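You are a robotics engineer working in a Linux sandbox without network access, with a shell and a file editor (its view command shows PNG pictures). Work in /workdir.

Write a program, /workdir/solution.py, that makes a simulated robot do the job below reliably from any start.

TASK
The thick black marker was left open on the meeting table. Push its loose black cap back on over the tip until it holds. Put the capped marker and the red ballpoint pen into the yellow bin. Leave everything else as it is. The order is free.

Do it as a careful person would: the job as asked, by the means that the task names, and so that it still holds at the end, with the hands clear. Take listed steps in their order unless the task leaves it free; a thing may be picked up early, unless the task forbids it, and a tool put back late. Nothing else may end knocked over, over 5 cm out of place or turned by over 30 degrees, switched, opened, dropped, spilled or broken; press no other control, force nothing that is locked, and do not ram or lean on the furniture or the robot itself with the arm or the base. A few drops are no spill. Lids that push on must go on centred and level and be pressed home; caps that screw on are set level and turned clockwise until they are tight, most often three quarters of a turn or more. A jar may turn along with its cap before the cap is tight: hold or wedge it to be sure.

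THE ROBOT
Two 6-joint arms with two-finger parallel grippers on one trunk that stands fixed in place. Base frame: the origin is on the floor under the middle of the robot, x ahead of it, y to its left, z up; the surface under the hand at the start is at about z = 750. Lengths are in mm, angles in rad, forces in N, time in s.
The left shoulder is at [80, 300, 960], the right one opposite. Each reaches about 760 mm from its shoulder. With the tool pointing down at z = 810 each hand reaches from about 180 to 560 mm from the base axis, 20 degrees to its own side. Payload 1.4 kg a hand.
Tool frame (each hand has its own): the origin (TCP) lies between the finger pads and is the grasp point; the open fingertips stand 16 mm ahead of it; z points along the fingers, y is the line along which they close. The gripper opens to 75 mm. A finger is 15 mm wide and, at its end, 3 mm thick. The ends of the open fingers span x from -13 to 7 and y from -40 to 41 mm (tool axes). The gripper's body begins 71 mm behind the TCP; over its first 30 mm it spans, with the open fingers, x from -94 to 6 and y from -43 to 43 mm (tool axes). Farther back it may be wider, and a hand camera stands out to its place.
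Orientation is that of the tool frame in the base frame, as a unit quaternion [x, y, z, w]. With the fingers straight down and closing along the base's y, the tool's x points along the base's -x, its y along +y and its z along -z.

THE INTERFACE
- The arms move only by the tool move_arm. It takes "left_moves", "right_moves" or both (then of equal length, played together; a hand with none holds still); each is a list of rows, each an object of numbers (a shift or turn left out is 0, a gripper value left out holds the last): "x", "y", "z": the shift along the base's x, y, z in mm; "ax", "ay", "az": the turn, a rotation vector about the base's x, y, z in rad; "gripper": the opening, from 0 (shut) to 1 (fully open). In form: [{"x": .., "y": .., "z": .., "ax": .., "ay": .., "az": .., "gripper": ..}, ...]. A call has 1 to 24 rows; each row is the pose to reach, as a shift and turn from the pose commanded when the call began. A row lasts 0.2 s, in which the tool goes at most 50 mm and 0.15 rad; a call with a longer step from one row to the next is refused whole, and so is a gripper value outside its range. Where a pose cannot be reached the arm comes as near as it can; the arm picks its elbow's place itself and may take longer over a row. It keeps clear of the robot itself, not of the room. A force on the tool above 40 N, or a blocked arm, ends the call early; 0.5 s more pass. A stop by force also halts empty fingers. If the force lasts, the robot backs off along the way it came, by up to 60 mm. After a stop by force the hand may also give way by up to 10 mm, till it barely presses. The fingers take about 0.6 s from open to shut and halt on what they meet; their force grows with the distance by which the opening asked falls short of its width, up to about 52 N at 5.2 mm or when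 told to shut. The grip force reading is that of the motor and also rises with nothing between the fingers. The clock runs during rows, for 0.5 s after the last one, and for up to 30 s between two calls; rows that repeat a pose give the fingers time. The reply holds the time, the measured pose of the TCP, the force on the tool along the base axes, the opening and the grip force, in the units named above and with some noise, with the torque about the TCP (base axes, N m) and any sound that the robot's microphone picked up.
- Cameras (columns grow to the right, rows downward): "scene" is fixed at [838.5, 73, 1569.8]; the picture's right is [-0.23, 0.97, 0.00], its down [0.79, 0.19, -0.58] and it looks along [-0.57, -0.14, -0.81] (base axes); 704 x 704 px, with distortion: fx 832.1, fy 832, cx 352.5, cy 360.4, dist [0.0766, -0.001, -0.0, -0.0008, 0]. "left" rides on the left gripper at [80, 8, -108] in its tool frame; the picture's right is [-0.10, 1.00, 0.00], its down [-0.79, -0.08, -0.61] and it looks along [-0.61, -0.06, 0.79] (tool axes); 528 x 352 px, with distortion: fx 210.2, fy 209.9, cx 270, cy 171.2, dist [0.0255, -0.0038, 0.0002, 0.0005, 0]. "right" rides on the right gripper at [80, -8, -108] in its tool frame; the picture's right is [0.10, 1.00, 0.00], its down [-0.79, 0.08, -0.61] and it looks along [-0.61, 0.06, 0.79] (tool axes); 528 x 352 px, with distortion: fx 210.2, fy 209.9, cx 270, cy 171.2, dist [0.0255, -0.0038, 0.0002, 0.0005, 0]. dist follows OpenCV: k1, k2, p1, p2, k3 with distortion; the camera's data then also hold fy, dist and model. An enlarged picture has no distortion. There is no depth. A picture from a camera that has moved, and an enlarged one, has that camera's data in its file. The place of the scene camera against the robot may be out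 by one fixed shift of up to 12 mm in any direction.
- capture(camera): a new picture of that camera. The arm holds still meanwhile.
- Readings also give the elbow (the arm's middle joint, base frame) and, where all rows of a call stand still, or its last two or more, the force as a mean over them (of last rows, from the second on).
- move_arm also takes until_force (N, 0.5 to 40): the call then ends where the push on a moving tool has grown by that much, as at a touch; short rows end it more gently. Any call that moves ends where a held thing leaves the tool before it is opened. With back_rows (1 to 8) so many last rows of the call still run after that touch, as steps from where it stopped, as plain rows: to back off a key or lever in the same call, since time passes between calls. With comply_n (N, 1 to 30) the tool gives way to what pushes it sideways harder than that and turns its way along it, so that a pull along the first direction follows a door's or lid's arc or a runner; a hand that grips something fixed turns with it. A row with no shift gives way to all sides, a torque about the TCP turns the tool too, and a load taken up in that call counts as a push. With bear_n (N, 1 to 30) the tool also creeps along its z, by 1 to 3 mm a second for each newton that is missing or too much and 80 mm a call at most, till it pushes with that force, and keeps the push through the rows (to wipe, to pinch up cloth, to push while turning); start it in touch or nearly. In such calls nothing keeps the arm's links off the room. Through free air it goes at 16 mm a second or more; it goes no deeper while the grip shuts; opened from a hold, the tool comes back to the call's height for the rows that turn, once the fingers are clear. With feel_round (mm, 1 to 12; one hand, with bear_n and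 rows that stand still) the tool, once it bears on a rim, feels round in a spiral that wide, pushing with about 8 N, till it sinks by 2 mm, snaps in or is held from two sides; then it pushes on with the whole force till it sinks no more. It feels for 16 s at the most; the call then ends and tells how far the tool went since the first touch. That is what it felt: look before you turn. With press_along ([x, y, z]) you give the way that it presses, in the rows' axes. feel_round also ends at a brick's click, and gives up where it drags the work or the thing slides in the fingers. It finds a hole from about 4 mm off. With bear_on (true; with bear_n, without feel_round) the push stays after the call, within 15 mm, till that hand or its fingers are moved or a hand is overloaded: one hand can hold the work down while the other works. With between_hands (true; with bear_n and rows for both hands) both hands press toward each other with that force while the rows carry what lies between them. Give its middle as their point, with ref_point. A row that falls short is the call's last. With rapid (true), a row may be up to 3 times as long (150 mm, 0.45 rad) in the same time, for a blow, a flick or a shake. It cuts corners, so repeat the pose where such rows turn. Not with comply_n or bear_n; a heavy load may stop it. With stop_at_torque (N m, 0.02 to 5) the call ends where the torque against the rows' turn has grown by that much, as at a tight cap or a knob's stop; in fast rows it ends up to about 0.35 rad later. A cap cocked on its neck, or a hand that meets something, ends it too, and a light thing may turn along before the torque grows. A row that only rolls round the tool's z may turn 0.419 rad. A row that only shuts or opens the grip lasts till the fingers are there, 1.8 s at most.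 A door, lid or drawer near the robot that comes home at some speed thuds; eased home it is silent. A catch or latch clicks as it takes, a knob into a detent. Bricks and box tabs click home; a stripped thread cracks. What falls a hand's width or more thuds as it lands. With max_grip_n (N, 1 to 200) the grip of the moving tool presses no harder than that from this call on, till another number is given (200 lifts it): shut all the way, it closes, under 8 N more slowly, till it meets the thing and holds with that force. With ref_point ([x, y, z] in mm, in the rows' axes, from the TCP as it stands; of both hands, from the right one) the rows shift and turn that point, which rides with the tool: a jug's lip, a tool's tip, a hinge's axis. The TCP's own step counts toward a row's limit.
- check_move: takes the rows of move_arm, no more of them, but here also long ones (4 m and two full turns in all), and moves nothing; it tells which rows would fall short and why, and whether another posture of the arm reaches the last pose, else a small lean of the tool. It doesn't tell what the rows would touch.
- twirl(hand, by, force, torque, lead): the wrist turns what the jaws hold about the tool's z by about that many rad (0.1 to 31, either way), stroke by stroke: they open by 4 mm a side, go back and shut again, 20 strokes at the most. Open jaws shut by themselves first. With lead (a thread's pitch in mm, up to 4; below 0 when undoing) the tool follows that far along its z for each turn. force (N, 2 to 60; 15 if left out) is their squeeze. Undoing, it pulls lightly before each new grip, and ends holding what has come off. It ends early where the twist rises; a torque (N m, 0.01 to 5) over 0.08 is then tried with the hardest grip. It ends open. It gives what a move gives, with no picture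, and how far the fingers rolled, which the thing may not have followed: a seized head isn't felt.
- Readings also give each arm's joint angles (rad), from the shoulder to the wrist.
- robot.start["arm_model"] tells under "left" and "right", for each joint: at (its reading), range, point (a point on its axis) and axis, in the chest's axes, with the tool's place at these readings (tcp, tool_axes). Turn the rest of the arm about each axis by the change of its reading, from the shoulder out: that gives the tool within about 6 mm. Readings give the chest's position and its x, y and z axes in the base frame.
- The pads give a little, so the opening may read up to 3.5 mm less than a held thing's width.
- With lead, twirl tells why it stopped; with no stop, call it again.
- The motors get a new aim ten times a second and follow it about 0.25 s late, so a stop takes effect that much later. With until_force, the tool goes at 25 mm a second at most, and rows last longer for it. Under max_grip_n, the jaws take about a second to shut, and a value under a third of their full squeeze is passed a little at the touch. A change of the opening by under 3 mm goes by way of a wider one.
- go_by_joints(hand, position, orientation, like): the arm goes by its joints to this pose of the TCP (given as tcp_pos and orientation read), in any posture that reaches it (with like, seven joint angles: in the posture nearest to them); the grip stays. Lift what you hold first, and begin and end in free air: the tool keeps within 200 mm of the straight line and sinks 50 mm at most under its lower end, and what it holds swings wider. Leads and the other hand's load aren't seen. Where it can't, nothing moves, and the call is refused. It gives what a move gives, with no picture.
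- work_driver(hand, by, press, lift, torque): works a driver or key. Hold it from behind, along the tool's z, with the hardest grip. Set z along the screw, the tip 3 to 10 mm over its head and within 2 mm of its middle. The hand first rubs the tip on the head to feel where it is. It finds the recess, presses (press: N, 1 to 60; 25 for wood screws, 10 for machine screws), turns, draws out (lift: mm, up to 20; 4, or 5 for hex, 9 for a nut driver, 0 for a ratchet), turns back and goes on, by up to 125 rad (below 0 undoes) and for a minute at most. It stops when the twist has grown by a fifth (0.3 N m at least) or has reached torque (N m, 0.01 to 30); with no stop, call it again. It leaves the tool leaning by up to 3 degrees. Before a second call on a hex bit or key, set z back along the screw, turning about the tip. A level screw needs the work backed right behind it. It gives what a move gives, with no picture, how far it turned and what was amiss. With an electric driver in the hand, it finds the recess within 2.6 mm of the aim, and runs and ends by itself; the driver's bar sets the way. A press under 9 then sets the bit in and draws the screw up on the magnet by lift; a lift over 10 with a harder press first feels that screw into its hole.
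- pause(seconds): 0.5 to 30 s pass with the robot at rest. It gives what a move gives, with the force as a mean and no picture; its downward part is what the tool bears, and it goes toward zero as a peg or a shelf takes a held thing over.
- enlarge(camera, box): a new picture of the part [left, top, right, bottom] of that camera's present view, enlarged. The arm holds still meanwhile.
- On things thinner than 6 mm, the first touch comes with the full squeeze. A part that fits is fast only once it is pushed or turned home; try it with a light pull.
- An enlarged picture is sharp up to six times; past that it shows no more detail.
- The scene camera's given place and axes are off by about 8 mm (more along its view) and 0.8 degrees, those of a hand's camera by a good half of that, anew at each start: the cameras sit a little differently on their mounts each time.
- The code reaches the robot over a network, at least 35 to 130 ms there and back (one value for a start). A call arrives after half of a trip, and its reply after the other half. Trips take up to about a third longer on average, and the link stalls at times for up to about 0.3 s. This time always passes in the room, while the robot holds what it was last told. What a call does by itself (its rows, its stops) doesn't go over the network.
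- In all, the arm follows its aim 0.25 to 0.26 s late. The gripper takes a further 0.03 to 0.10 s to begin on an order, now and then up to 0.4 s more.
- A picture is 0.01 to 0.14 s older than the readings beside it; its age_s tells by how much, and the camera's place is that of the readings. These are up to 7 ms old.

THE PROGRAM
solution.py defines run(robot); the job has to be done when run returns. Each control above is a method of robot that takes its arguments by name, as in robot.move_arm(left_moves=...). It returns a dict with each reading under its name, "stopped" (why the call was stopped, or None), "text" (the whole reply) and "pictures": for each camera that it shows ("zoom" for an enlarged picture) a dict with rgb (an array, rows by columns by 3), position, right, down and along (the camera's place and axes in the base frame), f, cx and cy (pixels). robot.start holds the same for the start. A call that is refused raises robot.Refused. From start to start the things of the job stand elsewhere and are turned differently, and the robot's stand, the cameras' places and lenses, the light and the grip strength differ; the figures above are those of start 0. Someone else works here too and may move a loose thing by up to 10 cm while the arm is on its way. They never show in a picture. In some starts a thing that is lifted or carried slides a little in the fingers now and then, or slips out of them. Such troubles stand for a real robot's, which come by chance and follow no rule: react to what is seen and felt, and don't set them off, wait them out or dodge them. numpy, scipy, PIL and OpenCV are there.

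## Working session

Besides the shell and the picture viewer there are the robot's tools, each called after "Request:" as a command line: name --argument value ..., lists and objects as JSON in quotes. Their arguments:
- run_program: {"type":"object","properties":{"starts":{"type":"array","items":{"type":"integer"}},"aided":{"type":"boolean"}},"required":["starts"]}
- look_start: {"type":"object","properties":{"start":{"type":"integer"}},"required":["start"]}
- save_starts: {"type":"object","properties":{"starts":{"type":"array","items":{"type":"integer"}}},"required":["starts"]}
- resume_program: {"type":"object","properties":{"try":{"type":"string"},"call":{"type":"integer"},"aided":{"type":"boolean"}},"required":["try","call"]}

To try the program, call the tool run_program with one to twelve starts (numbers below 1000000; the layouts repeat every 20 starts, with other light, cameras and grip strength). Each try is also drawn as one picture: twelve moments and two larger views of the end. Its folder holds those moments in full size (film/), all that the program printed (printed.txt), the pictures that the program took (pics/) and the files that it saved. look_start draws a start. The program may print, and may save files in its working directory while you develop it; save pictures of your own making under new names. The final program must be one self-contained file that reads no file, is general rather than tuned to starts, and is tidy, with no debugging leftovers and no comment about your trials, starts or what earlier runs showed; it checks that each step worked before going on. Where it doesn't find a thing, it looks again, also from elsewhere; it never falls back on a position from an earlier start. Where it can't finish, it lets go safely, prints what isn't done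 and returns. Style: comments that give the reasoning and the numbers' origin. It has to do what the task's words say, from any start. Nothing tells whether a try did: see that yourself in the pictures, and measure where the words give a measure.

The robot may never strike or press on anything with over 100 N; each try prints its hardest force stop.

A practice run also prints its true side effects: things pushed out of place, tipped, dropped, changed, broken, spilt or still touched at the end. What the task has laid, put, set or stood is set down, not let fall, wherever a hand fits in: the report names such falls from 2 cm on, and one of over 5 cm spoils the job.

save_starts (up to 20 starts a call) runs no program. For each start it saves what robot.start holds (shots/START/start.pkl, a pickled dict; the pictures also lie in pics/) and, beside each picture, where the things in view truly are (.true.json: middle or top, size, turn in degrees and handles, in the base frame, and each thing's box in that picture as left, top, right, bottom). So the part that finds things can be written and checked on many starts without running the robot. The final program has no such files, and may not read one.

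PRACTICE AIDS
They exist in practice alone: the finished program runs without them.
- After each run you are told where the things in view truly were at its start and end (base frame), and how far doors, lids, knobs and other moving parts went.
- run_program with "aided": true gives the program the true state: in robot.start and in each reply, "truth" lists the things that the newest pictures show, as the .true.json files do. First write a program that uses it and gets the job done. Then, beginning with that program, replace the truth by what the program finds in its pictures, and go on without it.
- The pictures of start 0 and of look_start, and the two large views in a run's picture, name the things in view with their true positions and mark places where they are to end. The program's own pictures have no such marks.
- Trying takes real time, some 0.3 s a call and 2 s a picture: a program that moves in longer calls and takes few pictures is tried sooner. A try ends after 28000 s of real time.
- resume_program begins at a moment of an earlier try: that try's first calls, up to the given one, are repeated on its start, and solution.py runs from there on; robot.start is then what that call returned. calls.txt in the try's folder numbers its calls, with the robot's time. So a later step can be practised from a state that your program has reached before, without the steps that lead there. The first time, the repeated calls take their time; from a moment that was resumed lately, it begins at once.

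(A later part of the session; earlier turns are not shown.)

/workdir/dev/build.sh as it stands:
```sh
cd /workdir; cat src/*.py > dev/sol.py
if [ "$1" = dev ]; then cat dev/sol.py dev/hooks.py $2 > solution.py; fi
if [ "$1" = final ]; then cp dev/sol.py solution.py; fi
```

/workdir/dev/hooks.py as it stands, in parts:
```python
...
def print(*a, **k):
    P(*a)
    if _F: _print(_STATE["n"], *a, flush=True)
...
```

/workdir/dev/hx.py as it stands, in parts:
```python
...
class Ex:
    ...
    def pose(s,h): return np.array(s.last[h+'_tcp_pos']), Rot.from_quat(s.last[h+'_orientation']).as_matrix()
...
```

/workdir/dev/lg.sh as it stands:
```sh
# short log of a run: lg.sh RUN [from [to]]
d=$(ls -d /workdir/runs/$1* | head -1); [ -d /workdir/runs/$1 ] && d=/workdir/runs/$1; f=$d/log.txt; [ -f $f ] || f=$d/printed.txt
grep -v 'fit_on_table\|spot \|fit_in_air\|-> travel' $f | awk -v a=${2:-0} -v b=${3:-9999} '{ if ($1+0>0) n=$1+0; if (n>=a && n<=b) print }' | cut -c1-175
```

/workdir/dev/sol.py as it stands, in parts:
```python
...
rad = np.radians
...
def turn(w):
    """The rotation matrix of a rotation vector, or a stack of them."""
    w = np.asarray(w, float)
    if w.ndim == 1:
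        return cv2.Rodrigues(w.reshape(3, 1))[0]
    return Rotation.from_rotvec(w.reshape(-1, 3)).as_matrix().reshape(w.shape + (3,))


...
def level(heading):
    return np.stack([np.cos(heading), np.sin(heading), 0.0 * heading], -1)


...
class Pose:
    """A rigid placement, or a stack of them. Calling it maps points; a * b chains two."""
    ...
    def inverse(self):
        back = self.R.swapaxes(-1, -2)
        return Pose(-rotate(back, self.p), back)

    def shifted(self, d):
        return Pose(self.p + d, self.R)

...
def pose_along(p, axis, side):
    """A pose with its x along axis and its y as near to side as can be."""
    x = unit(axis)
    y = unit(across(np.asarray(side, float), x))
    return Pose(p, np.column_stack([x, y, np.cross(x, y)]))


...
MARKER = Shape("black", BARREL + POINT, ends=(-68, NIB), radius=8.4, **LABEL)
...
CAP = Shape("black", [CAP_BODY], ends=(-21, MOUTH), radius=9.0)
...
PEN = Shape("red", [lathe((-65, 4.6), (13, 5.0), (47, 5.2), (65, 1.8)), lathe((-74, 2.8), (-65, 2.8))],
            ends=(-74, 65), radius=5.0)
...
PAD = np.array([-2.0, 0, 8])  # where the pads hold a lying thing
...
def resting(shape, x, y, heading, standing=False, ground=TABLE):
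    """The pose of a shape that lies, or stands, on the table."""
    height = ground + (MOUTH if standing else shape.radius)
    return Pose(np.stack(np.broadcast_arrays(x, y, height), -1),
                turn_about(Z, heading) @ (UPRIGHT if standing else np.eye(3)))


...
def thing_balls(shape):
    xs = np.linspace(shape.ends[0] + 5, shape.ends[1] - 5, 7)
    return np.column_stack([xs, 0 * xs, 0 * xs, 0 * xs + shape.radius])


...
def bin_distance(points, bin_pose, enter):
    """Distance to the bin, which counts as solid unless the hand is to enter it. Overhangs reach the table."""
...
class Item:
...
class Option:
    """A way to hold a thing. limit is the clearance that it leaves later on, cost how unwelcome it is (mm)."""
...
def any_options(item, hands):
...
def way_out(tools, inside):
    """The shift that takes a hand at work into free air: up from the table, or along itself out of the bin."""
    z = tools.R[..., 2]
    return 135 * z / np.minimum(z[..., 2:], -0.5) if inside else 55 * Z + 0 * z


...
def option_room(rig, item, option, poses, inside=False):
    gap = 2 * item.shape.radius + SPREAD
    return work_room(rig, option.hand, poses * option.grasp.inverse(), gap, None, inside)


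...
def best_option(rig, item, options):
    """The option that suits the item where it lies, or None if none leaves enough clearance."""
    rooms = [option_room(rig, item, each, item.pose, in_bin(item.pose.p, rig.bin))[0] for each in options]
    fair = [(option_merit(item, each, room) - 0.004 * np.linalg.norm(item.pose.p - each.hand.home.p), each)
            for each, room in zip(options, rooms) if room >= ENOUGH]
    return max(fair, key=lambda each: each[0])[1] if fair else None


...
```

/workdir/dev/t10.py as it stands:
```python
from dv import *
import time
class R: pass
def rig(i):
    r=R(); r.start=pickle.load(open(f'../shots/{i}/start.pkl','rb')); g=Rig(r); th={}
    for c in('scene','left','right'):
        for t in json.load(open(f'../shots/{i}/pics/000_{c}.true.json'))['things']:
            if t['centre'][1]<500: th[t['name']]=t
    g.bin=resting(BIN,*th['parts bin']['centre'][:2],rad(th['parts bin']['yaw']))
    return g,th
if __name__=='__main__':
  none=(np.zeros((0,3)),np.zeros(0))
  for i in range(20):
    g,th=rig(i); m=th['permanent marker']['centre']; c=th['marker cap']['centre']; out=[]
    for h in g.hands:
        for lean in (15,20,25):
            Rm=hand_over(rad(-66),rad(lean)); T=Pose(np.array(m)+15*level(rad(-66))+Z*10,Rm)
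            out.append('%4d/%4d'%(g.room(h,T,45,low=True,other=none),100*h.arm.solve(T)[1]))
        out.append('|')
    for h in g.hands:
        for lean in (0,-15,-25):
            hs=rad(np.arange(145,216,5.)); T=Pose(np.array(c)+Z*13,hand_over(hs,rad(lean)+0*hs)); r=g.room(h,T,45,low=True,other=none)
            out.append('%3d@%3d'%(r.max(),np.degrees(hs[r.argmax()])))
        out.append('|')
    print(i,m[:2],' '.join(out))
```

```bash
cd /workdir/dev && bash build.sh && cat > t48.py <<'EOF'
"""bins displaced by the other person: is there a grasp for each thing, and is the thing in view from it?"""
from t10 import *
import sys
rng=np.random.default_rng(int(sys.argv[1]))
def vis(g,it,o,share):
    tool=it.pose*o.grasp.inverse(); tool=tool.shifted(share*way_out(tool,False))
    cam=(tool*o.hand.mount).p; P=it.pose(thing_balls(it.shape)[:,:3])
    beam=P+np.linspace(0.02,0.98,49)[:,None,None]*(cam-P)
    return (bin_distance(beam,g.bin,False).min(0)>0).mean()
n=0
for i in range(int(sys.argv[1]),20,2):
    g,th=rig(i); b0=g.bin
    its=[]
    for name,key,shape in (('pen','ballpoint pen',PEN),('marker','permanent marker',MARKER),('cap','marker cap',CAP)):
        it=Item(name,shape); t=th[key]
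        it.pose=resting(shape,*t['centre'][:2],rad({'pen':19.5,'marker':-66,'cap':0}[name]),name=='cap'); its.append(it)
    k=0
    for _ in range(200):
        a=rng.uniform(np.pi/2,3*np.pi/2); d=rng.uniform(50,100)
        g.bin=b0.shifted(d*level(a))
        ds=[(bin_distance(it.pose(thing_balls(it.shape)[:,:3]),g.bin,False)-it.shape.radius).min() for it in its]
        if min(ds)<12: continue
        k+=1; n+=1
        if min(ds)<80:
            out=[]
            for it,dd in zip(its,ds):
                if dd>80: continue
                o=best_option(g,it,any_options(it,g.hands))
                out.append('%s d%3d '%(it.name,dd)+('NONE' if o is None else '%s room%3d vis %.1f %.1f %.1f'%(o.hand.name[0],option_room(g,it,o,it.pose)[0],vis(g,it,o,1),vis(g,it,o,0.5),vis(g,it,o,0))))
            print(i,' | '.join(out),flush=True)
        if k>=10: break
print('total',n)
EOF
(python t48.py 0 > /tmp/o0.txt &  python t48.py 1 > /tmp/o1.txt; wait); cat /tmp/o0.txt /tmp/o1.txt
```

```text
0 pen d 21 r room 31 vis 1.0 1.0 1.0 | marker d 38 l room 29 vis 1.0 1.0 1.0 | cap d 60 r room 26 vis 1.0 1.0 1.0
0 marker d 78 l room 36 vis 1.0 1.0 1.0
0 pen d 16 r room 25 vis 1.0 1.0 1.0 | marker d 14 l room 34 vis 1.0 1.0 1.0 | cap d 37 r room 20 vis 1.0 0.0 0.0
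0 marker d 29 l room 27 vis 1.0 1.0 1.0 | cap d 51 r room 35 vis 1.0 1.0 1.0
0 marker d 79 l room 36 vis 1.0 1.0 1.0
0 pen d 22 r room 32 vis 1.0 1.0 1.0 | marker d 31 l room 39 vis 1.0 1.0 1.0 | cap d 53 r room 23 vis 1.0 1.0 1.0
0 marker d 45 l room 32 vis 1.0 1.0 1.0 | cap d 76 r room 52 vis 1.0 1.0 1.0
0 pen d 42 r room 39 vis 1.0 1.0 1.0 | marker d 27 l room 29 vis 1.0 1.0 1.0 | cap d 50 r room 23 vis 1.0 1.0 1.0
0 pen d 32 r room 30 vis 1.0 1.0 1.0 | marker d 30 l room 34 vis 1.0 1.0 1.0 | cap d 52 r room 24 vis 1.0 1.0 1.0
0 pen d 27 r room 27 vis 1.0 1.0 1.0 | marker d 31 l room 37 vis 1.0 1.0 1.0 | cap d 53 r room 24 vis 1.0 1.0 1.0
2 pen d 15 r room 14 vis 1.0 1.0 1.0 | marker d 49 l room 41 vis 1.0 1.0 1.0
2 pen d 46 r room 34 vis 1.0 1.0 1.0
2 pen d 78 r room 31 vis 1.0 1.0 1.0
2 pen d 29 r room 34 vis 1.0 1.0 1.0
2 pen d 13 r room 32 vis 1.0 1.0 1.0
2 pen d 29 r room 37 vis 1.0 1.0 1.0
2 pen d 67 r room 41 vis 1.0 1.0 1.0
2 pen d 33 r room 32 vis 1.0 1.0 1.0 | marker d 70 l room 28 vis 1.0 1.0 1.0
2 pen d 63 r room 26 vis 1.0 1.0 1.0 | marker d 79 l room 37 vis 1.0 1.0 1.0
2 pen d 38 r room 39 vis 1.0 1.0 1.0
4 pen d 32 r room 30 vis 1.0 1.0 1.0
4 pen d 50 r room 41 vis 1.0 1.0 1.0
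4 pen d 20 r room 25 vis 1.0 1.0 1.0
4 pen d 40 r room 36 vis 1.0 1.0 1.0 | marker d 68 l room 26 vis 1.0 1.0 1.0
4 pen d 40 r room 41 vis 1.0 1.0 1.0
4 pen d 12 r room 35 vis 1.0 1.0 1.0
4 pen d 17 r room 39 vis 1.0 1.0 1.0
4 pen d 16 r room 39 vis 1.0 1.0 1.0
4 pen d 45 r room 41 vis 1.0 1.0 1.0
4 pen d 28 r room 32 vis 1.0 1.0 1.0
6 pen d 77 r room 40 vis 1.0 1.0 1.0
6 pen d 28 r room 39 vis 1.0 1.0 1.0 | marker d 66 l room 41 vis 1.0 1.0 1.0
6 pen d 56 r room 41 vis 1.0 1.0 1.0
6 pen d 46 r room 37 vis 1.0 1.0 1.0
6 pen d 19 r room 32 vis 1.0 1.0 1.0
6 pen d 26 r room 39 vis 1.0 1.0 1.0
6 pen d 24 r room 39 vis 1.0 1.0 1.0 | marker d 58 l room 37 vis 1.0 1.0 1.0
6 pen d 36 r room 27 vis 1.0 1.0 1.0
6 pen d 37 r room 28 vis 1.0 1.0 1.0
6 pen d 27 r room 39 vis 1.0 1.0 1.0
8 pen d 40 r room 34 vis 1.0 1.0 1.0
8 pen d 29 r room 39 vis 1.0 1.0 1.0
8 pen d 23 r room 38 vis 1.0 1.0 1.0
8 pen d 77 r room 41 vis 1.0 1.0 1.0
8 pen d 21 r room 37 vis 1.0 1.0 1.0
8 pen d 13 r room 29 vis 1.0 1.0 1.0
8 pen d 29 r room 39 vis 1.0 1.0 1.0
8 pen d 34 r room 28 vis 1.0 1.0 1.0
8 pen d 61 r room 26 vis 1.0 1.0 1.0
8 pen d 54 r room 41 vis 1.0 1.0 1.0
10 marker d 29 l room 37 vis 1.0 1.0 1.0 | cap d 61 r room 27 vis 1.0 1.0 1.0
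10 pen d 27 r room 21 vis 1.0 1.0 1.0 | marker d 53 l room 41 vis 1.0 1.0 1.0 | cap d 18 NONE
10 marker d 16 l room 32 vis 1.0 1.0 1.0 | cap d 49 r room 28 vis 1.0 1.0 1.0
10 marker d 19 l room 39 vis 1.0 1.0 1.0 | cap d 54 r room 26 vis 1.0 1.0 1.0
10 pen d 50 r room 27 vis 1.0 1.0 1.0 | marker d 30 l room 39 vis 1.0 1.0 1.0 | cap d 13 NONE
10 pen d 19 r room 15 vis 1.0 1.0 1.0 | marker d 61 l room 31 vis 1.0 1.0 1.0 | cap d 22 NONE
10 pen d 42 r room 26 vis 1.0 1.0 1.0 | marker d 39 l room 36 vis 1.0 1.0 1.0 | cap d 28 r room 10 vis 1.0 1.0 1.0
10 pen d 15 r room 13 vis 1.0 1.0 1.0 | marker d 66 l room 36 vis 1.0 1.0 1.0 | cap d 24 NONE
10 pen d 45 r room 23 vis 1.0 1.0 1.0 | marker d 35 l room 32 vis 1.0 1.0 1.0 | cap d 25 NONE
10 marker d 27 l room 32 vis 1.0 1.0 1.0 | cap d 61 r room 24 vis 1.0 1.0 1.0
12 pen d 63 r room 38 vis 1.0 1.0 1.0
12 pen d 16 r room 26 vis 1.0 1.0 1.0
12 pen d 43 r room 39 vis 1.0 1.0 1.0
12 pen d 13 r room 32 vis 1.0 1.0 1.0
12 pen d 51 r room 26 vis 1.0 1.0 1.0
12 pen d 23 r room 32 vis 1.0 1.0 1.0
12 pen d 16 r room 30 vis 1.0 1.0 1.0
12 pen d 44 r room 34 vis 1.0 1.0 1.0
12 pen d 48 r room 39 vis 1.0 1.0 1.0
12 pen d 23 r room 32 vis 1.0 1.0 1.0
14 pen d 29 r room 13 vis 1.0 1.0 1.0 | marker d 69 l room 39 vis 1.0 1.0 1.0 | cap d 70 r room 29 vis 1.0 1.0 1.0
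14 pen d 71 r room 25 vis 1.0 1.0 1.0 | marker d 76 l room 35 vis 1.0 1.0 1.0
14 pen d 35 r room 16 vis 1.0 1.0 1.0 | marker d 61 l room 32 vis 1.0 1.0 1.0 | cap d 65 l room 25 vis 1.0 1.0 1.0
14 marker d 26 l room 37 vis 1.0 1.0 1.0
14 marker d 66 l room 24 vis 1.0 1.0 1.0
14 pen d 21 r room 14 vis 1.0 1.0 1.0 | marker d 75 l room 41 vis 1.0 1.0 1.0 | cap d 61 r room 26 vis 1.0 1.0 1.0
14 marker d 77 l room 35 vis 1.0 1.0 1.0
14 pen d 50 r room 26 vis 1.0 1.0 1.0 | marker d 48 l room 41 vis 1.0 1.0 1.0 | cap d 66 r room 24 vis 1.0 1.0 1.0
14 pen d 41 r room 20 vis 1.0 1.0 1.0 | marker d 56 l room 27 vis 1.0 1.0 1.0 | cap d 66 r room 25 vis 1.0 1.0 1.0
14 marker d 25 l room 26 vis 1.0 1.0 1.0
16 marker d 23 l room 20 vis 1.0 1.0 1.0 | cap d 78 r room 38 vis 1.0 1.0 1.0
16 marker d 13 l room  8 vis 1.0 1.0 1.0 | cap d 68 r room 32 vis 1.0 1.0 1.0
16 marker d 22 l room 17 vis 1.0 1.0 1.0 | cap d 78 r room 44 vis 1.0 1.0 1.0
16 marker d 18 l room 13 vis 1.0 1.0 1.0 | cap d 73 r room 42 vis 1.0 1.0 1.0
16 marker d 37 l room 23 vis 1.0 1.0 1.0
16 marker d 15 l room 14 vis 1.0 1.0 1.0 | cap d 71 r room 30 vis 1.0 1.0 1.0
16 marker d 18 l room 14 vis 1.0 1.0 1.0 | cap d 73 r room 34 vis 1.0 1.0 1.0
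16 marker d 19 l room 15 vis 1.0 1.0 1.0 | cap d 75 r room 38 vis 1.0 1.0 1.0
16 marker d 22 l room 16 vis 1.0 1.0 1.0 | cap d 77 r room 39 vis 1.0 1.0 1.0
16 marker d 39 l room 25 vis 1.0 1.0 1.0
18 pen d 29 r room 14 vis 1.0 1.0 1.0 | marker d 68 l room 39 vis 1.0 1.0 1.0 | cap d 56 r room 22 vis 1.0 1.0 1.0
18 pen d 28 r room 14 vis 1.0 1.0 1.0 | marker d 69 l room 40 vis 1.0 1.0 1.0 | cap d 61 r room 26 vis 1.0 1.0 1.0
18 marker d 51 l room 28 vis 1.0 1.0 1.0
18 marker d 76 l room 36 vis 1.0 1.0 1.0
18 marker d 13 l room 38 vis 1.0 1.0 1.0 | cap d 68 r room 27 vis 1.0 1.0 1.0
18 marker d 53 l room 30 vis 1.0 1.0 1.0
18 pen d 45 r room 22 vis 1.0 1.0 1.0 | marker d 52 l room 24 vis 1.0 1.0 1.0 | cap d 65 r room 25 vis 1.0 1.0 1.0
18 pen d 32 r room 20 vis 1.0 1.0 1.0 | marker d 69 l room 39 vis 1.0 1.0 1.0 | cap d 78 r room 38 vis 1.0 1.0 1.0
18 marker d 42 r room 23 vis 1.0 1.0 1.0
18 pen d 35 r room 16 vis 1.0 1.0 1.0 | marker d 63 l room 33 vis 1.0 1.0 1.0 | cap d 66 r room 25 vis 1.0 1.0 1.0
total 100
1 pen d 38 r room 17 vis 1.0 1.0 1.0 | marker d 60 l room 30 vis 1.0 1.0 1.0 | cap d 23 l room 14 vis 0.0 0.0 0.0
1 marker d 26 l room 31 vis 1.0 1.0 1.0
1 pen d 74 r room 32 vis 1.0 1.0 1.0 | marker d 25 l room 31 vis 1.0 1.0 1.0 | cap d 68 r room 28 vis 1.0 1.0 1.0
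1 pen d 26 r room 26 vis 1.0 1.0 1.0 | marker d 72 l room 41 vis 1.0 1.0 1.0 | cap d 68 r room 28 vis 1.0 1.0 1.0
1 marker d 14 l room 38 vis 1.0 1.0 1.0 | cap d 51 l room 23 vis 1.0 1.0 0.4
1 pen d 77 r room 34 vis 1.0 1.0 1.0 | marker d 23 l room 28 vis 1.0 1.0 1.0 | cap d 68 r room 28 vis 1.0 1.0 1.0
1 marker d 38 l room 39 vis 1.0 1.0 1.0
1 marker d 33 l room 39 vis 1.0 1.0 1.0
1 pen d 46 r room 24 vis 1.0 1.0 1.0 | marker d 51 l room 41 vis 1.0 1.0 1.0 | cap d 23 l room 14 vis 0.0 0.0 0.0
1 pen d 28 r room 18 vis 1.0 1.0 1.0 | marker d 69 l room 40 vis 1.0 1.0 1.0 | cap d 56 r room 22 vis 1.0 1.0 1.0
3 marker d 41 l room 32 vis 1.0 1.0 1.0
3 pen d 18 r room 26 vis 1.0 1.0 1.0
3 marker d 79 l room 37 vis 1.0 1.0 1.0
3 pen d 27 r room 34 vis 1.0 1.0 1.0 | marker d 75 l room 41 vis 1.0 1.0 1.0
3 pen d 20 r room 10 vis 1.0 1.0 1.0 | marker d 73 l room 41 vis 1.0 1.0 1.0 | cap d 48 l room 23 vis 1.0 1.0 1.0
3 marker d 48 l room 39 vis 1.0 1.0 1.0
3 marker d 37 l room 37 vis 1.0 1.0 1.0
3 pen d 63 r room 26 vis 1.0 1.0 1.0 | marker d 66 l room 29 vis 1.0 1.0 1.0
3 pen d 52 r room 30 vis 1.0 1.0 1.0 | marker d 65 l room 36 vis 1.0 1.0 1.0
3 marker d 39 l room 24 vis 1.0 1.0 1.0
5 pen d 14 r room 34 vis 1.0 1.0 1.0
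5 pen d 18 r room 29 vis 1.0 1.0 1.0
5 pen d 45 r room 25 vis 1.0 1.0 1.0
5 pen d 13 r room 33 vis 1.0 1.0 1.0
5 pen d 21 r room 24 vis 1.0 1.0 1.0
5 pen d 25 r room 28 vis 1.0 1.0 1.0
5 pen d 39 r room 39 vis 1.0 1.0 1.0
5 pen d 36 r room 39 vis 1.0 1.0 1.0
5 pen d 16 r room 36 vis 1.0 1.0 1.0
5 pen d 24 r room 39 vis 1.0 1.0 1.0
7 pen d 15 r room  9 vis 1.0 1.0 1.0 | marker d 72 l room 40 vis 1.0 1.0 1.0 | cap d 24 l room 12 vis 0.0 0.0 0.0
7 pen d 38 r room 25 vis 1.0 1.0 1.0 | marker d 49 l room 39 vis 1.0 1.0 1.0 | cap d 16 NONE
7 pen d 21 r room 13 vis 1.0 1.0 1.0 | marker d 66 l room 32 vis 1.0 1.0 1.0 | cap d 15 NONE
7 marker d 15 l room 22 vis 1.0 1.0 1.0 | cap d 66 r room 29 vis 1.0 1.0 1.0
7 marker d 15 l room 29 vis 1.0 1.0 1.0 | cap d 62 r room 25 vis 1.0 1.0 1.0
7 marker d 12 l room 22 vis 1.0 1.0 1.0 | cap d 63 r room 26 vis 1.0 1.0 1.0
7 pen d 22 r room 14 vis 1.0 1.0 1.0 | marker d 65 l room 33 vis 1.0 1.0 1.0 | cap d 22 l room 10 vis 0.0 0.0 0.0
7 marker d 12 l room 32 vis 1.0 1.0 1.0 | cap d 58 r room 30 vis 1.0 1.0 1.0
7 pen d 20 r room 13 vis 1.0 1.0 1.0 | marker d 69 l room 40 vis 1.0 1.0 1.0 | cap d 52 r room 23 vis 1.0 1.0 1.0
7 pen d 53 r room 28 vis 1.0 1.0 1.0 | marker d 34 l room 39 vis 1.0 1.0 1.0 | cap d 13 NONE
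9 marker d 20 l room 19 vis 1.0 1.0 1.0 | cap d 70 r room 30 vis 1.0 1.0 1.0
9 pen d 77 r room 41 vis 1.0 1.0 1.0 | marker d 49 l room 28 vis 1.0 1.0 1.0
9 marker d 26 l room 21 vis 1.0 1.0 1.0 | cap d 76 r room 40 vis 1.0 1.0 1.0
9 marker d 25 l room 23 vis 1.0 1.0 1.0 | cap d 75 r room 35 vis 1.0 1.0 1.0
9 pen d 76 r room 41 vis 1.0 1.0 1.0 | marker d 32 l room 34 vis 1.0 1.0 1.0
9 marker d 45 l room 25 vis 1.0 1.0 1.0
9 pen d 67 r room 40 vis 1.0 1.0 1.0 | marker d 26 l room 33 vis 1.0 1.0 1.0 | cap d 77 r room 36 vis 1.0 1.0 1.0
9 marker d 34 l room 29 vis 1.0 1.0 1.0
9 marker d 40 l room 28 vis 1.0 1.0 1.0
9 pen d 75 r room 41 vis 1.0 1.0 1.0 | marker d 41 l room 29 vis 1.0 1.0 1.0
11 marker d 24 l room 24 vis 1.0 1.0 1.0
11 pen d 77 r room 30 vis 1.0 1.0 1.0 | marker d 71 l room 29 vis 1.0 1.0 1.0
11 marker d 15 l room 27 vis 1.0 1.0 1.0 | cap d 58 r room 28 vis 1.0 1.0 1.0
11 marker d 23 l room 37 vis 1.0 1.0 1.0 | cap d 43 r room 22 vis 1.0 1.0 1.0
11 marker d 46 l room 34 vis 1.0 1.0 1.0
11 pen d 70 r room 35 vis 1.0 1.0 1.0 | marker d 39 l room 26 vis 1.0 1.0 1.0 | cap d 58 l room 24 vis 1.0 1.0 1.0
11 marker d 32 l room 35 vis 1.0 1.0 1.0 | cap d 52 r room 25 vis 1.0 1.0 1.0
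11 pen d 44 r room 25 vis 1.0 1.0 1.0 | marker d 40 l room 41 vis 1.0 1.0 1.0 | cap d 46 r room 22 vis 1.0 1.0 0.0
11 marker d 13 l room 23 vis 1.0 1.0 1.0
11 marker d 22 l room 32 vis 1.0 1.0 1.0
13 pen d 30 r room 33 vis 1.0 1.0 1.0
13 pen d 18 r room 39 vis 1.0 1.0 1.0
13 pen d 36 r room 40 vis 1.0 1.0 1.0
13 pen d 16 r room 34 vis 1.0 1.0 1.0
13 pen d 44 r room 26 vis 1.0 1.0 1.0
13 pen d 25 r room 30 vis 1.0 1.0 1.0
13 pen d 52 r room 35 vis 1.0 1.0 1.0
13 pen d 39 r room 41 vis 1.0 1.0 1.0
13 pen d 30 r room 35 vis 1.0 1.0 1.0
13 pen d 60 r room 31 vis 1.0 1.0 1.0
15 marker d 12 l room 34 vis 1.0 1.0 1.0 | cap d 48 l room 23 vis 1.0 1.0 0.6
15 marker d 15 l room 36 vis 1.0 1.0 1.0
15 pen d 70 r room 32 vis 1.0 1.0 1.0 | marker d 29 l room 29 vis 1.0 1.0 1.0 | cap d 54 l room 23 vis 1.0 1.0 1.0
15 pen d 71 r room 29 vis 1.0 1.0 1.0 | marker d 34 l room 35 vis 1.0 1.0 1.0
15 pen d 51 r room 21 vis 1.0 1.0 1.0 | marker d 48 l room 41 vis 1.0 1.0 1.0 | cap d 39 l room 22 vis 1.0 0.4 0.0
15 marker d 16 l room 38 vis 1.0 1.0 1.0 | cap d 40 l room 21 vis 0.0 0.0 0.0
15 pen d 57 r room 26 vis 1.0 1.0 1.0 | marker d 43 l room 41 vis 1.0 1.0 1.0 | cap d 62 r room 28 vis 1.0 1.0 1.0
15 pen d 75 r room 36 vis 1.0 1.0 1.0 | marker d 27 l room 28 vis 1.0 1.0 1.0
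15 pen d 78 r room 40 vis 1.0 1.0 1.0 | marker d 22 l room 39 vis 1.0 1.0 1.0 | cap d 68 r room 27 vis 1.0 1.0 1.0
15 pen d 59 r room 27 vis 1.0 1.0 1.0 | marker d 41 l room 41 vis 1.0 1.0 1.0 | cap d 61 r room 26 vis 1.0 1.0 1.0
17 pen d 36 l room 16 vis 1.0 1.0 1.0 | marker d 59 l room 33 vis 1.0 1.0 1.0 | cap d 30 l room 21 vis 1.0 1.0 1.0
17 pen d 16 l room 14 vis 1.0 1.0 1.0 | marker d 78 l room 41 vis 1.0 1.0 1.0 | cap d 16 l room 13 vis 1.0 1.0 0.7
17 pen d 48 r room 25 vis 1.0 1.0 1.0 | marker d 46 l room 41 vis 1.0 1.0 1.0 | cap d 22 l room 17 vis 1.0 1.0 1.0
17 pen d 41 r room 19 vis 1.0 1.0 1.0 | marker d 53 l room 26 vis 1.0 1.0 1.0 | cap d 24 l room 17 vis 1.0 1.0 1.0
17 marker d 28 l room 29 vis 1.0 1.0 1.0
17 marker d 12 l room 39 vis 1.0 1.0 1.0 | cap d 16 l room 13 vis 1.0 1.0 0.7
17 marker d 25 l room 26 vis 1.0 1.0 1.0
17 pen d 66 r room 28 vis 1.0 1.0 1.0 | marker d 28 l room 38 vis 1.0 1.0 1.0 | cap d 32 l room 22 vis 1.0 1.0 0.3
17 marker d 12 l room 32 vis 1.0 1.0 1.0 | cap d 78 r room 57 vis 1.0 1.0 1.0
17 pen d 77 r room 33 vis 1.0 1.0 1.0 | marker d 18 l room 27 vis 1.0 1.0 1.0 | cap d 34 l room 24 vis 1.0 1.0 0.6
19 marker d 26 l room 28 vis 1.0 1.0 1.0 | cap d 79 r room 42 vis 1.0 1.0 1.0
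19 marker d 46 l room 25 vis 1.0 1.0 1.0
19 marker d 19 l room 28 vis 1.0 1.0 1.0 | cap d 72 r room 33 vis 1.0 1.0 1.0
19 marker d 27 l room 28 vis 1.0 1.0 1.0
19 marker d 43 l room 23 vis 1.0 1.0 1.0
19 marker d 32 l room 28 vis 1.0 1.0 1.0
19 marker d 19 l room 28 vis 1.0 1.0 1.0 | cap d 72 r room 32 vis 1.0 1.0 1.0
19 marker d 17 l room 28 vis 1.0 1.0 1.0 | cap d 70 r room 31 vis 1.0 1.0 1.0
19 marker d 33 l room 28 vis 1.0 1.0 1.0
19 marker d 55 l room 34 vis 1.0 1.0 1.0
total 100
```

```bash
cd /workdir/dev && cat > t49.py <<'EOF'
"""cap close to a displaced bin: what do tipped grasps gain?"""
from t10 import *
import sys
rng=np.random.default_rng(int(sys.argv[1]))
def sg(lean,tip,roll):
    axis=turn(lean*Y)@turn(-tip*X)@Z
    return pose_along(np.array([PAD[0],0,5.])+8.5*np.array([0,axis[1],1]),axis,Y)*Pose(R=turn(roll*X))
def clear(g,it,o,share):
    tool=it.pose*o.grasp.inverse(); tool=tool.shifted(share*way_out(tool,False))
    cam=(tool*o.hand.mount).p; P=it.pose.p
    beam=P+np.linspace(0.02,0.98,49)[:,None]*(cam-P)
    return bin_distance(beam,g.bin,False).min()
for i in (0,1,3,7,10,11,15,17)[int(sys.argv[1])::2]:
    g,th=rig(i); b0=g.bin
    it=Item('cap',CAP); it.pose=resting(CAP,*th['marker cap']['centre'][:2],0,True)
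    k=0
    for _ in range(2000):
        a=rng.uniform(np.pi/2,3*np.pi/2); d=rng.uniform(50,100)
        g.bin=b0.shifted(d*level(a))
        dd=(bin_distance(it.pose(thing_balls(it.shape)[:,:3]),g.bin,False)-9).min()
        if not 12<dd<45: continue
        k+=1; out=[]
        for tips,leans in (((0,),(0,10,20,30)),((0,),(-30,-15,0,10,20,30,45,60)),((-15,0,15),(0,10,20,30)),((-25,-15,0,15,25),(0,10,20,30))):
            ops=[Option(h,sg(rad(l),rad(t),r),0) for h in g.hands for l in leans for t in tips for r in np.arange(24)*np.pi/12]
            rooms=np.array([option_room(g,it,o,it.pose)[0] for o in ops])
            cl=np.array([clear(g,it,o,1) if r>0 else -99 for o,r in zip(ops,rooms)])
            out.append('%3d /%3d'%(rooms.max(),np.where(cl>8,rooms,-9).max()))
        print(i,'d%3d'%dd,' | '.join(out),flush=True)
        if k>=5: break
EOF
(python t49.py 0 > /tmp/o0.txt &  python t49.py 1 > /tmp/o1.txt; wait); cat /tmp/o0.txt /tmp/o1.txt
```

```text
0 d 37  20 / 14 |  30 / 30 |  21 / 21 |  25 / 25
0 d 21   5 /  2 |  17 / 17 |  11 /  5 |  12 /  9
0 d 20   7 /  4 |  17 / 17 |  10 /  5 |  12 /  8
0 d 21  13 / 11 |  17 / 17 |  13 / 11 |  14 / 14
0 d 24  12 / 12 |  18 / 18 |  14 / 14 |  16 / 16
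3 d 41  21 / 21 |  30 / 30 |  26 / 26 |  28 / 28
3 d 40  20 / 20 |  30 / 30 |  28 / 28 |  31 / 31
3 d 42  22 / 22 |  31 / 31 |  27 / 27 |  29 / 29
3 d 37  20 / 14 |  28 / 28 |  22 / 22 |  24 / 24
3 d 37  20 / 13 |  28 / 28 |  22 / 22 |  24 / 24
10 d 18  18 / 12 |  23 / 23 |  20 / 12 |  20 / 13
10 d 37  22 / 14 |  29 / 29 |  22 / 22 |  25 / 25
10 d 37  23 / 14 |  28 / 28 |  23 / 22 |  25 / 25
10 d 13   4 / -9 |  10 / 10 |   4 / -9 |   4 /  2
10 d 41  22 / 22 |  33 / 33 |  26 / 26 |  29 / 29
15 d 27  22 / 21 |  22 / 21 |  22 / 21 |  22 / 21
15 d 43  28 / 28 |  34 / 34 |  28 / 28 |  28 / 28
15 d 31  22 /  7 |  22 / 20 |  22 / 15 |  22 / 17
15 d 22  22 / -9 |  22 / 12 |  22 / 12 |  22 / 12
15 d 22  17 / -9 |  17 / 12 |  17 /  7 |  17 / 10
1 d 23  14 /  5 |  21 / 21 |  14 /  8 |  15 / 11
1 d 23  14 /  4 |  21 / 21 |  14 /  7 |  15 / 11
1 d 33  17 / 13 |  26 / 26 |  23 / 18 |  25 / 22
1 d 26  14 /  7 |  23 / 23 |  16 / 10 |  18 / 14
1 d 31  14 / 13 |  24 / 24 |  21 / 16 |  23 / 23
7 d 25  13 /  9 |  20 / 20 |  13 / 10 |  15 / 15
7 d 41  29 / 29 |  46 / 46 |  31 / 31 |  37 / 37
7 d 29  24 / 24 |  38 / 38 |  26 / 26 |  28 / 28
7 d 31  23 / 17 |  29 / 29 |  23 / 21 |  23 / 23
7 d 21   9 /  5 |  16 / 16 |  11 /  6 |  11 / 10
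11 d 16   9 / -9 |   9 /  2 |   9 /  0 |   9 /  4
11 d 43  22 / 22 |  27 / 27 |  27 / 27 |  27 / 27
11 d 42  23 / 23 |  29 / 29 |  27 / 27 |  27 / 27
11 d 13   2 / -9 |   2 /  1 |   6 / -9 |   6 /  0
11 d 37  22 / 22 |  22 / 22 |  22 / 22 |  22 / 22
17 d 36  23 / 23 |  23 / 23 |  23 / 23 |  23 / 23
17 d 22  17 / 17 |  17 / 17 |  17 / 17 |  17 / 17
17 d 28  20 / 20 |  20 / 20 |  22 / 22 |  22 / 22
17 d 35  25 / 25 |  25 / 25 |  25 / 25 |  25 / 25
17 d 34  25 / 25 |  25 / 25 |  25 / 25 |  25 / 25
```

```bash
cd /workdir/dev && sed -e 's/for tips,leans in .*/for tips,leans in [((0,),(l,)) for l in (-45,-30,-15,0,15,30,45)]:/' t49.py > t49b.py && (python t49b.py 0 > /tmp/o0.txt &  python t49b.py 1 > /tmp/o1.txt; wait); cat /tmp/o0.txt /tmp/o1.txt
```

```text
0 d 37  22 / 22 |  30 / 30 |  29 / 29 |  20 /  9 |   1 / -9 |  14 / 14 |  26 / 26
0 d 21  10 / 10 |  17 / 17 |  13 /  9 |   5 / -9 |  -6 / -9 |   2 /  2 |  14 / 14
0 d 20   9 /  9 |  17 / 17 |  12 /  8 |   7 / -9 |  -4 / -9 |   4 /  4 |  13 / 13
0 d 21  10 / 10 |  17 / 17 |  13 / 13 |  13 / -9 |   3 /  0 |  11 / 11 |  15 / 15
0 d 24  13 / 13 |  17 / 17 |  16 / 16 |  12 / -9 |   1 / -9 |  12 / 12 |  18 / 18
3 d 41  22 / 22 |  30 / 30 |  30 / 30 |  21 / 21 |   9 /  0 |  15 / 15 |  29 / 29
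3 d 40  22 / 22 |  29 / 29 |  30 / 30 |  20 / 20 |   3 /  0 |  15 / 15 |  28 / 28
3 d 42  22 / 22 |  31 / 31 |  30 / 30 |  22 / 22 |   9 /  0 |  15 / 15 |  30 / 30
3 d 37  22 / 22 |  26 / 26 |  28 / 28 |  20 / 11 |   8 /  0 |  14 / 14 |  25 / 25
3 d 37  22 / 22 |  26 / 26 |  28 / 28 |  20 /  6 |   7 /  0 |  13 / 13 |  24 / 24
10 d 18  17 / 17 |  22 / 22 |  22 / 16 |  18 /  7 |   0 /  0 |  12 / 12 |  23 / 23
10 d 37  22 / 22 |  29 / 29 |  28 / 28 |  22 / 11 |   1 /  0 |  14 / 14 |  25 / 25
10 d 37  22 / 22 |  28 / 28 |  28 / 28 |  23 / 13 |   2 /  0 |  14 / 14 |  25 / 25
10 d 13   5 /  5 |  10 / 10 |   9 / -9 |   4 / -9 |  -9 / -9 |  -3 / -9 |   7 /  7
10 d 41  22 / 22 |  33 / 33 |  32 / 32 |  22 / 22 |   3 /  0 |  15 / 15 |  29 / 29
15 d 27  12 / 12 |  11 / 11 |  12 / 12 |  22 / 21 |   3 / -9 |   2 /  2 |  14 / 14
15 d 43  19 / 19 |  29 / 29 |  29 / 29 |  28 / 28 |  12 / 12 |  16 / 16 |  34 / 34
15 d 31  10 / 10 |   4 /  4 |  12 / 12 |  22 / -9 |   4 / -9 |   7 /  7 |  20 / 20
15 d 22   6 /  6 |   5 /  5 |  12 / 12 |  22 / -9 |  -1 / -9 |  -1 / -9 |  11 / 11
15 d 22   1 /  1 |  -1 / -9 |  12 / 12 |  17 / -9 |  -3 / -9 |  -1 / -9 |  11 / 11
1 d 23   8 /  8 |  21 / 21 |  21 / 15 |  14 / -9 |  -2 / -9 |   5 /  5 |  17 / 17
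1 d 23   8 /  8 |  21 / 21 |  21 / 15 |  14 / -9 |  -2 / -9 |   4 /  4 |  17 / 17
1 d 33  18 / 18 |  26 / 26 |  26 / 26 |  17 / -9 |   3 / -9 |  13 / 13 |  24 / 24
1 d 26  11 / 11 |  21 / 21 |  23 / 23 |  14 / -9 |   0 / -9 |   7 /  7 |  20 / 20
1 d 31  16 / 16 |  24 / 24 |  23 / 23 |  14 / -9 |  -1 / -9 |  13 / 13 |  24 / 24
7 d 25  12 / 12 |  20 / 20 |  20 / 20 |  13 / -9 |  -5 / -9 |   9 /  9 |  16 / 16
7 d 41  22 / 22 |  33 / 33 |  37 / 37 |  29 / 29 |  12 / 10 |  25 / 25 |  46 / 46
7 d 29  20 / 20 |  26 / 26 |  32 / 32 |  24 / 24 |   9 /  0 |  19 / 19 |  38 / 38
7 d 31  18 / 18 |  29 / 29 |  28 / 28 |  23 / 15 |   5 /  0 |  17 / 17 |  24 / 24
7 d 21   8 /  8 |  16 / 16 |  15 / 15 |   9 / -9 |  -8 / -9 |   5 /  5 |  11 / 11
11 d 16   1 /  1 |   1 /  1 |   4 /  0 |   9 / -9 |  -7 / -9 |  -9 / -9 |   0 /  0
11 d 43  14 / 14 |  21 / 21 |  19 / 19 |  22 / 22 |   6 /  2 |  14 / 14 |  27 / 27
11 d 42  22 / 22 |  21 / 21 |  16 / 16 |  23 / 23 |  12 /  8 |  15 / 15 |  29 / 29
11 d 13  -1 / -9 |   1 /  1 |   2 / -9 |   2 / -9 |  -7 / -9 | -11 / -9 |   0 /  0
11 d 37  16 / 16 |  21 / 21 |  13 / 13 |  22 / 22 |  11 /  3 |  10 / 10 |  21 / 21
17 d 36  -6 / -9 |  20 / 20 |  20 / 20 |  23 / 23 |  17 / 17 |  20 / 20 |  21 / 21
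17 d 22  -6 / -9 |   7 /  7 |   9 /  9 |  17 / 17 |   6 /  4 |  10 / 10 |   7 /  7
17 d 28  -6 / -9 |  13 / 13 |  13 / 13 |  20 / 20 |   8 /  8 |  13 / 13 |  13 / 13
17 d 35  -5 / -9 |  19 / 19 |  19 / 19 |  22 / 22 |  19 / 19 |  19 / 19 |  20 / 20
17 d 34   1 /  1 |  18 / 18 |  18 / 18 |  22 / 22 |  19 / 19 |  18 / 18 |  18 / 18
```

```bash
cd /workdir && bash dev/lg.sh 025_start141 | cut -c1-190 | awk '/let_go/{c++} c>=3' | head -60; grep -n "fit_on_table" runs/025_start141/log.txt | awk -F: '$2+0>=120' | head -40 | cut -c1-170
```

```text
 65  111.6 let_go left [ 0.  0. 55.]
 66  112.9   -> grip left 29.8
 69  116.7   -> let_go [387.8 200.2 819.9] hd79 lean2
 69  116.7 put_cap_on
 69  116.7 find marker
 70  116.7   -> confirm True [377.4 200.9 752.2] hd-100 el0 
 70  116.7 pick marker left grasp [-15.6 -0.0 4.3] hd0 el22 lim 99
 75  131.2   -> track 0.93 [380.8 196.2 751.9] hd-99 el0 
 78  134.3   -> track 0.92 [381.4 195.7 753.5] hd-99 el0 
 81  138.6   -> touch_down [379.7 182.9 768.4] hd-99 lean22 vs goal [ 0.4 -0.1  5.1] F [-0.6, 1.0, 5.8]
 83  143.2   -> shut left 15.7
 85  145.0   -> check_grasp left True grasp [-17.9 0.1 7.9] hd0 el21 held [382.8 194.9 804.0] hd-98 el0 
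 85  145.0 put_cap_on
 85  145.0 find cap
 88  149.4 overlook [342. -52. 771.]
 91  152.9   -> confirm True [363.7 -49.4 764.3] hd0 el-90 
 91  152.9 pick cap right grasp [-2.0 0.0 13.5] hd0 el70 lim 99
 94  156.5   -> track 0.95 [350.8 -53.3 766.9] hd0 el-90 
 96  158.1   -> track 0.98 [354.2 -55.9 766.4] hd0 el-90 
 99  160.9   -> track 0.97 [354.5 -56.9 767.5] hd0 el-90 
101  164.8   -> shut right 15.6
103  166.6   -> check_grasp right True grasp [-0.1 0.0 10.8] hd0 el60 held [349.3 -55.9 824.0] hd138 el-79 
103  166.6 put_cap_on
109  179.9   -> check_grasp left True grasp [-17.9 0.2 8.1] hd0 el21 held [370.3 54.9 876.9] hd-89 el35 
110  179.9   -> sight None gap 68.7 miss 32.7 angle 0.8 ahead 0.0 offset [-13.    3.   -1.7] [0. 0. 0.]
113  182.5   -> measure True gap 13.4 miss 6.1 angle 7.2 ahead 0.0 offset [-8.5  5.3 -0.8] [ 0.  -5.   5.7]
118  186.3   -> measure True gap 7.3 miss 2.7 angle 1.0 ahead 0.0 offset [-8.2  3.9 -1.8] [ 0.1 -5.4  5. ]
123  189.7   -> measure True gap 5.3 miss 3.0 angle 0.3 ahead 0.0 offset [-8.2  3.3 -2.9] [ 0.1 -5.3  4.6]
128  193.1   -> measure True gap 4.9 miss 2.1 angle 0.4 ahead 0.0 offset [-9.6  2.9 -2.4] [ 0.  -4.6  4.5]
132  195.6   -> measure True gap 3.8 miss 1.2 angle 0.6 ahead 0.0 offset [-9.   1.5 -2.4] [ 0.1 -4.5  4.1]
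137  200.0   -> measure True gap -15.8 miss 0.9 angle 0.4 ahead 0.0 offset [-9.   1.8 -2.5] [ 0.  -4.3  4.2]
139  202.8   -> advance None gap -25.4 miss 0.6 angle 0.2 ahead 0.8 offset [-9.   1.8 -2.5] [ 0.  -4.3  4.2]
140  204.0   -> advance None gap -31.5 miss 0.5 angle 0.2 ahead 0.7 offset [-9.   1.8 -2.5] [ 0.  -4.3  4.2]
141  205.2   -> advance None gap -32.0 miss 1.2 angle 1.2 ahead 6.1 offset [-9.   1.8 -2.5] [ 0.  -4.3  4.2]
142  206.3    !! move_arm None ['heard: snap']
142  206.3   -> advance None gap -33.3 miss 1.6 angle 1.5 ahead 10.8 offset [-9.   1.8 -2.5] [ 0.  -4.3  4.2]
143  208.3   -> advance None gap -31.6 miss 2.7 angle 0.2 ahead -4.3 offset [-9.   1.8 -2.5] [ 0.  -4.3  4.2]
143  208.3   -> holds True gap -31.6 miss 2.7 angle 0.2 ahead -4.3 offset [-9.   1.8 -2.5] [ 0.  -4.3  4.2]
144  209.5   -> grip right 44.5
147  214.7   -> check_grasp left True grasp [-16.8 -0.2 7.3] hd0 el20 held [372.3 56.1 878.6] hd-90 el35 
147  214.7 put_away marker
147  214.7    place_in_bin left [9.0 -9.0 29.4] hd13 el-12 room 1.2
147  214.7 lay_down left .
152  235.7   -> check_grasp left True grasp [-16.9 0.2 7.7] hd0 el20 held [349.4 78.7 812.4] hd58 el0 
154  239.9   -> touch_down [356.8 91.7 769.1] hd59 lean20 vs goal [ 0.5  0.3 -2.5] F [-0.1, 1.8, 4.5]
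154  239.9 let_go left [ 0.  0. 55.]
155  241.1   -> grip left 29.6
158  244.8   -> let_go [360.3 88.8 824.8] hd60 lean21
158  244.8 put_away marker
158  244.8 find marker
159  244.8   -> confirm True [347.7 83.0 756.5] hd60 el0 
159  244.8 pick marker right grasp [-48.4 0.0 31.6] hd180 el25 lim 11
164  264.9   -> track 0.82 [345.1 74.9 759.7] hd62 el0 
166  267.5   -> track 0.81 [346.3 71.7 760.5] hd62 el0 
168  270.8   -> touch_down [320.1 20.3 767.4] hd-117 lean24 vs goal [ 0.4 -0.8 -1.3] F [-0.5, -0.8, 6.1]
170  274.9   -> shut right 15.6
172  276.7   -> check_grasp right True grasp [-45.9 -0.2 31.3] hd179 el26 held [342.9 68.1 807.7] hd63 el-2 
172  276.7 put_away marker
172  276.7    place_in_bin right [2.3 19.4 23.2] hd18 el-7 room 11.6
175  282.0   -> check_grasp right True grasp [-46.4 -0.1 31.8] hd179 el26 held [568.3 -52.4 905.2] hd28 el-6 
226:151  235.7         fit_on_table yellow (0, 0) 0.94/1.00 [594.1 -37.9 754.1] hd8 el0 v [ 0.9  0.3 -0.1  0.1 -0.   0.1]
238:159  244.8         fit_on_table black (-68, 75.0) 0.91/1.00 [347.2 83.5 756.5] hd60 el0 v [ 0.   0.1 -0.   0.  -0.3  0. ]
239:159  244.8         fit_on_table black (-68, 75.0) 0.57/0.73 [319.7 30.8 758.9] hd62 el0 v [-1.6  1.2  0.5 -2.8 -0.   0.6]
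240:159  244.8         fit_on_table black (-68, 75.0) 0.91/1.00 [347.7 83.0 756.5] hd60 el0 v [-2.7  2.6 -1.9  0.9  0.1  0.5]
241:159  244.8         fit_on_table black (-68, 75.0) 0.72/1.00 [350.7 89.6 756.1] hd-120 el0 v [ 0.1  0.  -0.4 -0.9 -0.2 -0.1]
242:159  244.8         fit_on_table black (-68, 75.0) 0.54/0.70 [322.1 35.4 758.9] hd-118 el0 v [-2.2 -0.5  0.6 -3.9  0.2  0.4]
243:159  244.8         fit_on_table black (-68, 75.0) 0.72/1.00 [351.2 88.0 756.4] hd-119 el0 v [-2.7  1.6 -2.   0.3  0.8  0.1]
244:159  244.8         fit_on_table black (-68, 68.0) 0.67/1.00 [347.6 83.1 756.4] hd60 el0 v [-0.1  0.1 -0.  -0.5  0.1  0.4]
249:163  264.9         fit_on_table yellow (0, 0) 0.94/1.00 [593.5 -36.8 754.4] hd8 el0 v [ 0.3  1.4  0.2  0.1 -0.1  0. ]
250:164  264.9         fit_on_table black (-68, 75.0) 0.82/1.00 [345.1 74.9 759.7] hd62 el0 v [-2.7 -8.1  3.2  2.  -1.3  0.4]
252:166  267.5         fit_on_table black (-68, 75.0) 0.81/1.00 [346.3 71.7 760.5] hd62 el0 v [ 1.2 -3.2  0.9 -0.3 -1.2  0.6]
261:174  282.0         fit_on_table yellow (0, 0) 0.93/0.74 [591.8 -36.8 754.2] hd8 el0 v [-1.4  1.4  0.   0.1 -0.1 -0.1]
264:176  282.0         fit_on_table yellow (0, 0) 0.96/0.82 [600.5 -32.4 750.5] hd11 el0 v [0.8 0.2 2.2 0.9 0.  1. ]
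265:176  282.0         fit_on_table yellow (0, 0) 0.96/0.82 [600.6 -32.3 750.7] hd11 el0 v [ 0.1  0.1  0.2 -0.  -0.   1.1]
266:176  282.0         fit_on_table yellow (0, 0) 0.96/0.82 [600.5 -32.4 750.5] hd11 el0 v [0.8 0.3 2.2 0.9 0.  1. ]
267:176  282.0         fit_on_table yellow (0, 0) 0.96/0.82 [600.6 -32.3 750.7] hd11 el0 v [ 0.2  0.1  0.1  0.  -0.   1.1]
272:178  285.4         fit_on_table yellow (0, 0) 0.93/0.74 [591.9 -36.6 754.2] hd8 el0 v [-1.4  1.7  0.1  0.1 -0.1 -0.1]
275:180  285.4         fit_on_table yellow (0, 0) 0.96/0.83 [601.5 -34.2 750.9] hd11 el0 v [ 0.9 -1.9  0.2 -0.2  0.   0.9]
276:180  285.4         fit_on_table yellow (0, 0) 0.96/0.83 [601.6 -34.2 750.9] hd11 el0 v [ 0.1 -0.  -0.1  0.   0.   1. ]
277:180  285.4         fit_on_table yellow (0, 0) 0.96/0.83 [601.6 -34.2 750.8] hd11 el0 v [ 0.9 -1.9  0.2 -0.2  0.   1. ]
278:180  285.4         fit_on_table yellow (0, 0) 0.96/0.82 [601.6 -34.2 750.8] hd11 el0 v [ 0.  -0.  -0.1  0.   0.1  1. ]
286:192  301.3         fit_on_table black (-68, 75.0) 0.47/0.58 [604.5 -14.3 763.6] hd28 el0 v [-1.1 -0.5 -0.8  0.5 -0.7  1.2]
287:192  301.3         fit_on_table black (-68, 75.0) 0.58/0.59 [609.8 -8.2 764.1] hd-147 el0 v [-2.   2.3 -0.3  4.8  0.5  1.3]
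293:198  319.8         fit_on_table yellow (0, 0) 0.94/1.00 [593.5 -37.0 754.3] hd8 el0 v [ 0.2  1.2  0.1  0.  -0.1  0. ]
306:206  338.5         fit_on_table black (-68, 75.0) 0.49/0.77 [560.3 -10.3 764.7] hd-177 el0 v [-0.2  0.1  0.6  1.   0.2  0.4]
307:206  338.5         fit_on_table black (-68, 75.0) 0.56/0.88 [559.2 -18.1 765.6] hd-163 el0 v [ 1.1  0.2  0.3 -1.2 -0.  -0.7]
308:206  338.5         fit_on_table black (-68, 75.0) 0.54/0.81 [554.0 -10.0 763.7] hd1 el0 v [ 0.5  0.5 -0.5  0.   0.7  1. ]
309:206  338.5         fit_on_table black (-68, 75.0) 0.54/0.86 [553.4 -19.0 764.4] hd18 el0 v [ 2.   1.3 -0.9  1.1  0.6  0.1]
310:206  338.5         fit_on_table black (-68, 68.0) 0.48/0.86 [565.6 -16.5 765.2] hd-161 el0 v [ 6.4  1.6 -0.4  1.8  0.1 -0.5]
367:244  423.7         fit_on_table yellow (0, 0) 0.94/1.00 [593.5 -36.9 754.3] hd8 el0 v [ 0.3  1.4  0.1  0.  -0.1  0. ]
426:287  517.3         fit_on_table yellow (0, 0) 0.94/1.00 [593.5 -37.1 754.3] hd8 el0 v [ 0.3  1.2  0.1  0.  -0.1  0. ]
484:329  610.0         fit_on_table black (-68, 75.0) 0.48/0.68 [577.8 -13.3 763.8] hd-156 el0 v [ 0.9  0.3 -0.1  1.6  0.1  0.7]
485:329  610.0         fit_on_table black (-68, 75.0) 0.44/0.59 [561.1 -6.6 763.8] hd-174 el0 v [ 1.6 -1.2 -0.7  1.7 -0.3  0.3]
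486:329  610.0         fit_on_table black (-68, 75.0) 0.41/0.68 [569.9 -15.8 763.8] hd21 el0 v [-0.5  0.4 -0.1 -0.2  0.2  1. ]
487:329  610.0         fit_on_table black (-68, 75.0) 0.53/0.81 [552.7 -7.0 764.4] hd5 el0 v [ 0.2 -1.1  0.   2.5 -0.4  0.2]
488:329  610.0         fit_on_table black (-68, 68.0) 0.53/0.75 [555.6 -9.6 763.4] hd6 el0 v [ 2.9 -2.6 -1.   0.8 -0.4  1. ]
495:332  618.7         fit_on_table yellow (0, 0) 0.94/1.00 [593.5 -37.0 754.2] hd8 el0 v [ 0.3  1.2  0.1  0.  -0.1  0. ]
551:371  703.7         fit_on_table black (-68, 75.0) 0.79/0.66 [603.1 6.4 765.3] hd-150 el0 v [-0.4  2.5 -0.4  5.6  0.6 -0.4]
552:371  703.7         fit_on_table black (-68, 75.0) 0.47/0.64 [561.6 -6.7 763.2] hd-177 el0 v [ 1.2 -1.2 -0.9 -0.  -0.2  0.6]
553:371  703.7         fit_on_table black (-68, 75.0) 0.65/0.72 [596.6 -1.0 765.4] hd22 el0 v [-0.5 -2.1 -0.3 -1.3 -0.4 -1.5]
```

```bash
cd /workdir/dev && python rp.py 025_start141 192 196 205 206 371 w=640 cols=2 >/dev/null 2>&1; bash lg.sh 025_start141 180 215 | cut -c1-160
```

```text
180  285.4   -> measure_bin True [601.6 -34.2 750.8] hd11 el0 tilt [0.1 1.  0. ] 
187  295.6   -> touch_down [558.0 -40.3 790.3] hd-157 lean22 vs goal [ 4.7 -0.3  3.6] F [2.4, 2.0, 2.1]
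187  295.6 let_go right [-34. -43. 135.]
188  296.8   -> grip right 30.0
191  301.3   -> let_go [522.5 -80.8 916.1] hd-157 lean21
191  301.3 put_away marker
191  301.3 find marker
192  301.3   -> confirm False [605.6 -13.8 764.4] hd28 el0 
192  301.3 overlook [606. -14. 750.]
199  319.8 overlook [512. 201. 759.]
201  325.4 overlook [602. -34. 751.]
206  338.5   -> confirm False [605.6 -13.8 764.4] hd28 el0 
206  338.5 overlook [560.   0. 750.]
210  352.9 overlook [520. 220. 750.]
212  356.1 overlook [350.   0. 750.]
215  364.5 overlook [ 520. -260.  750.]
```

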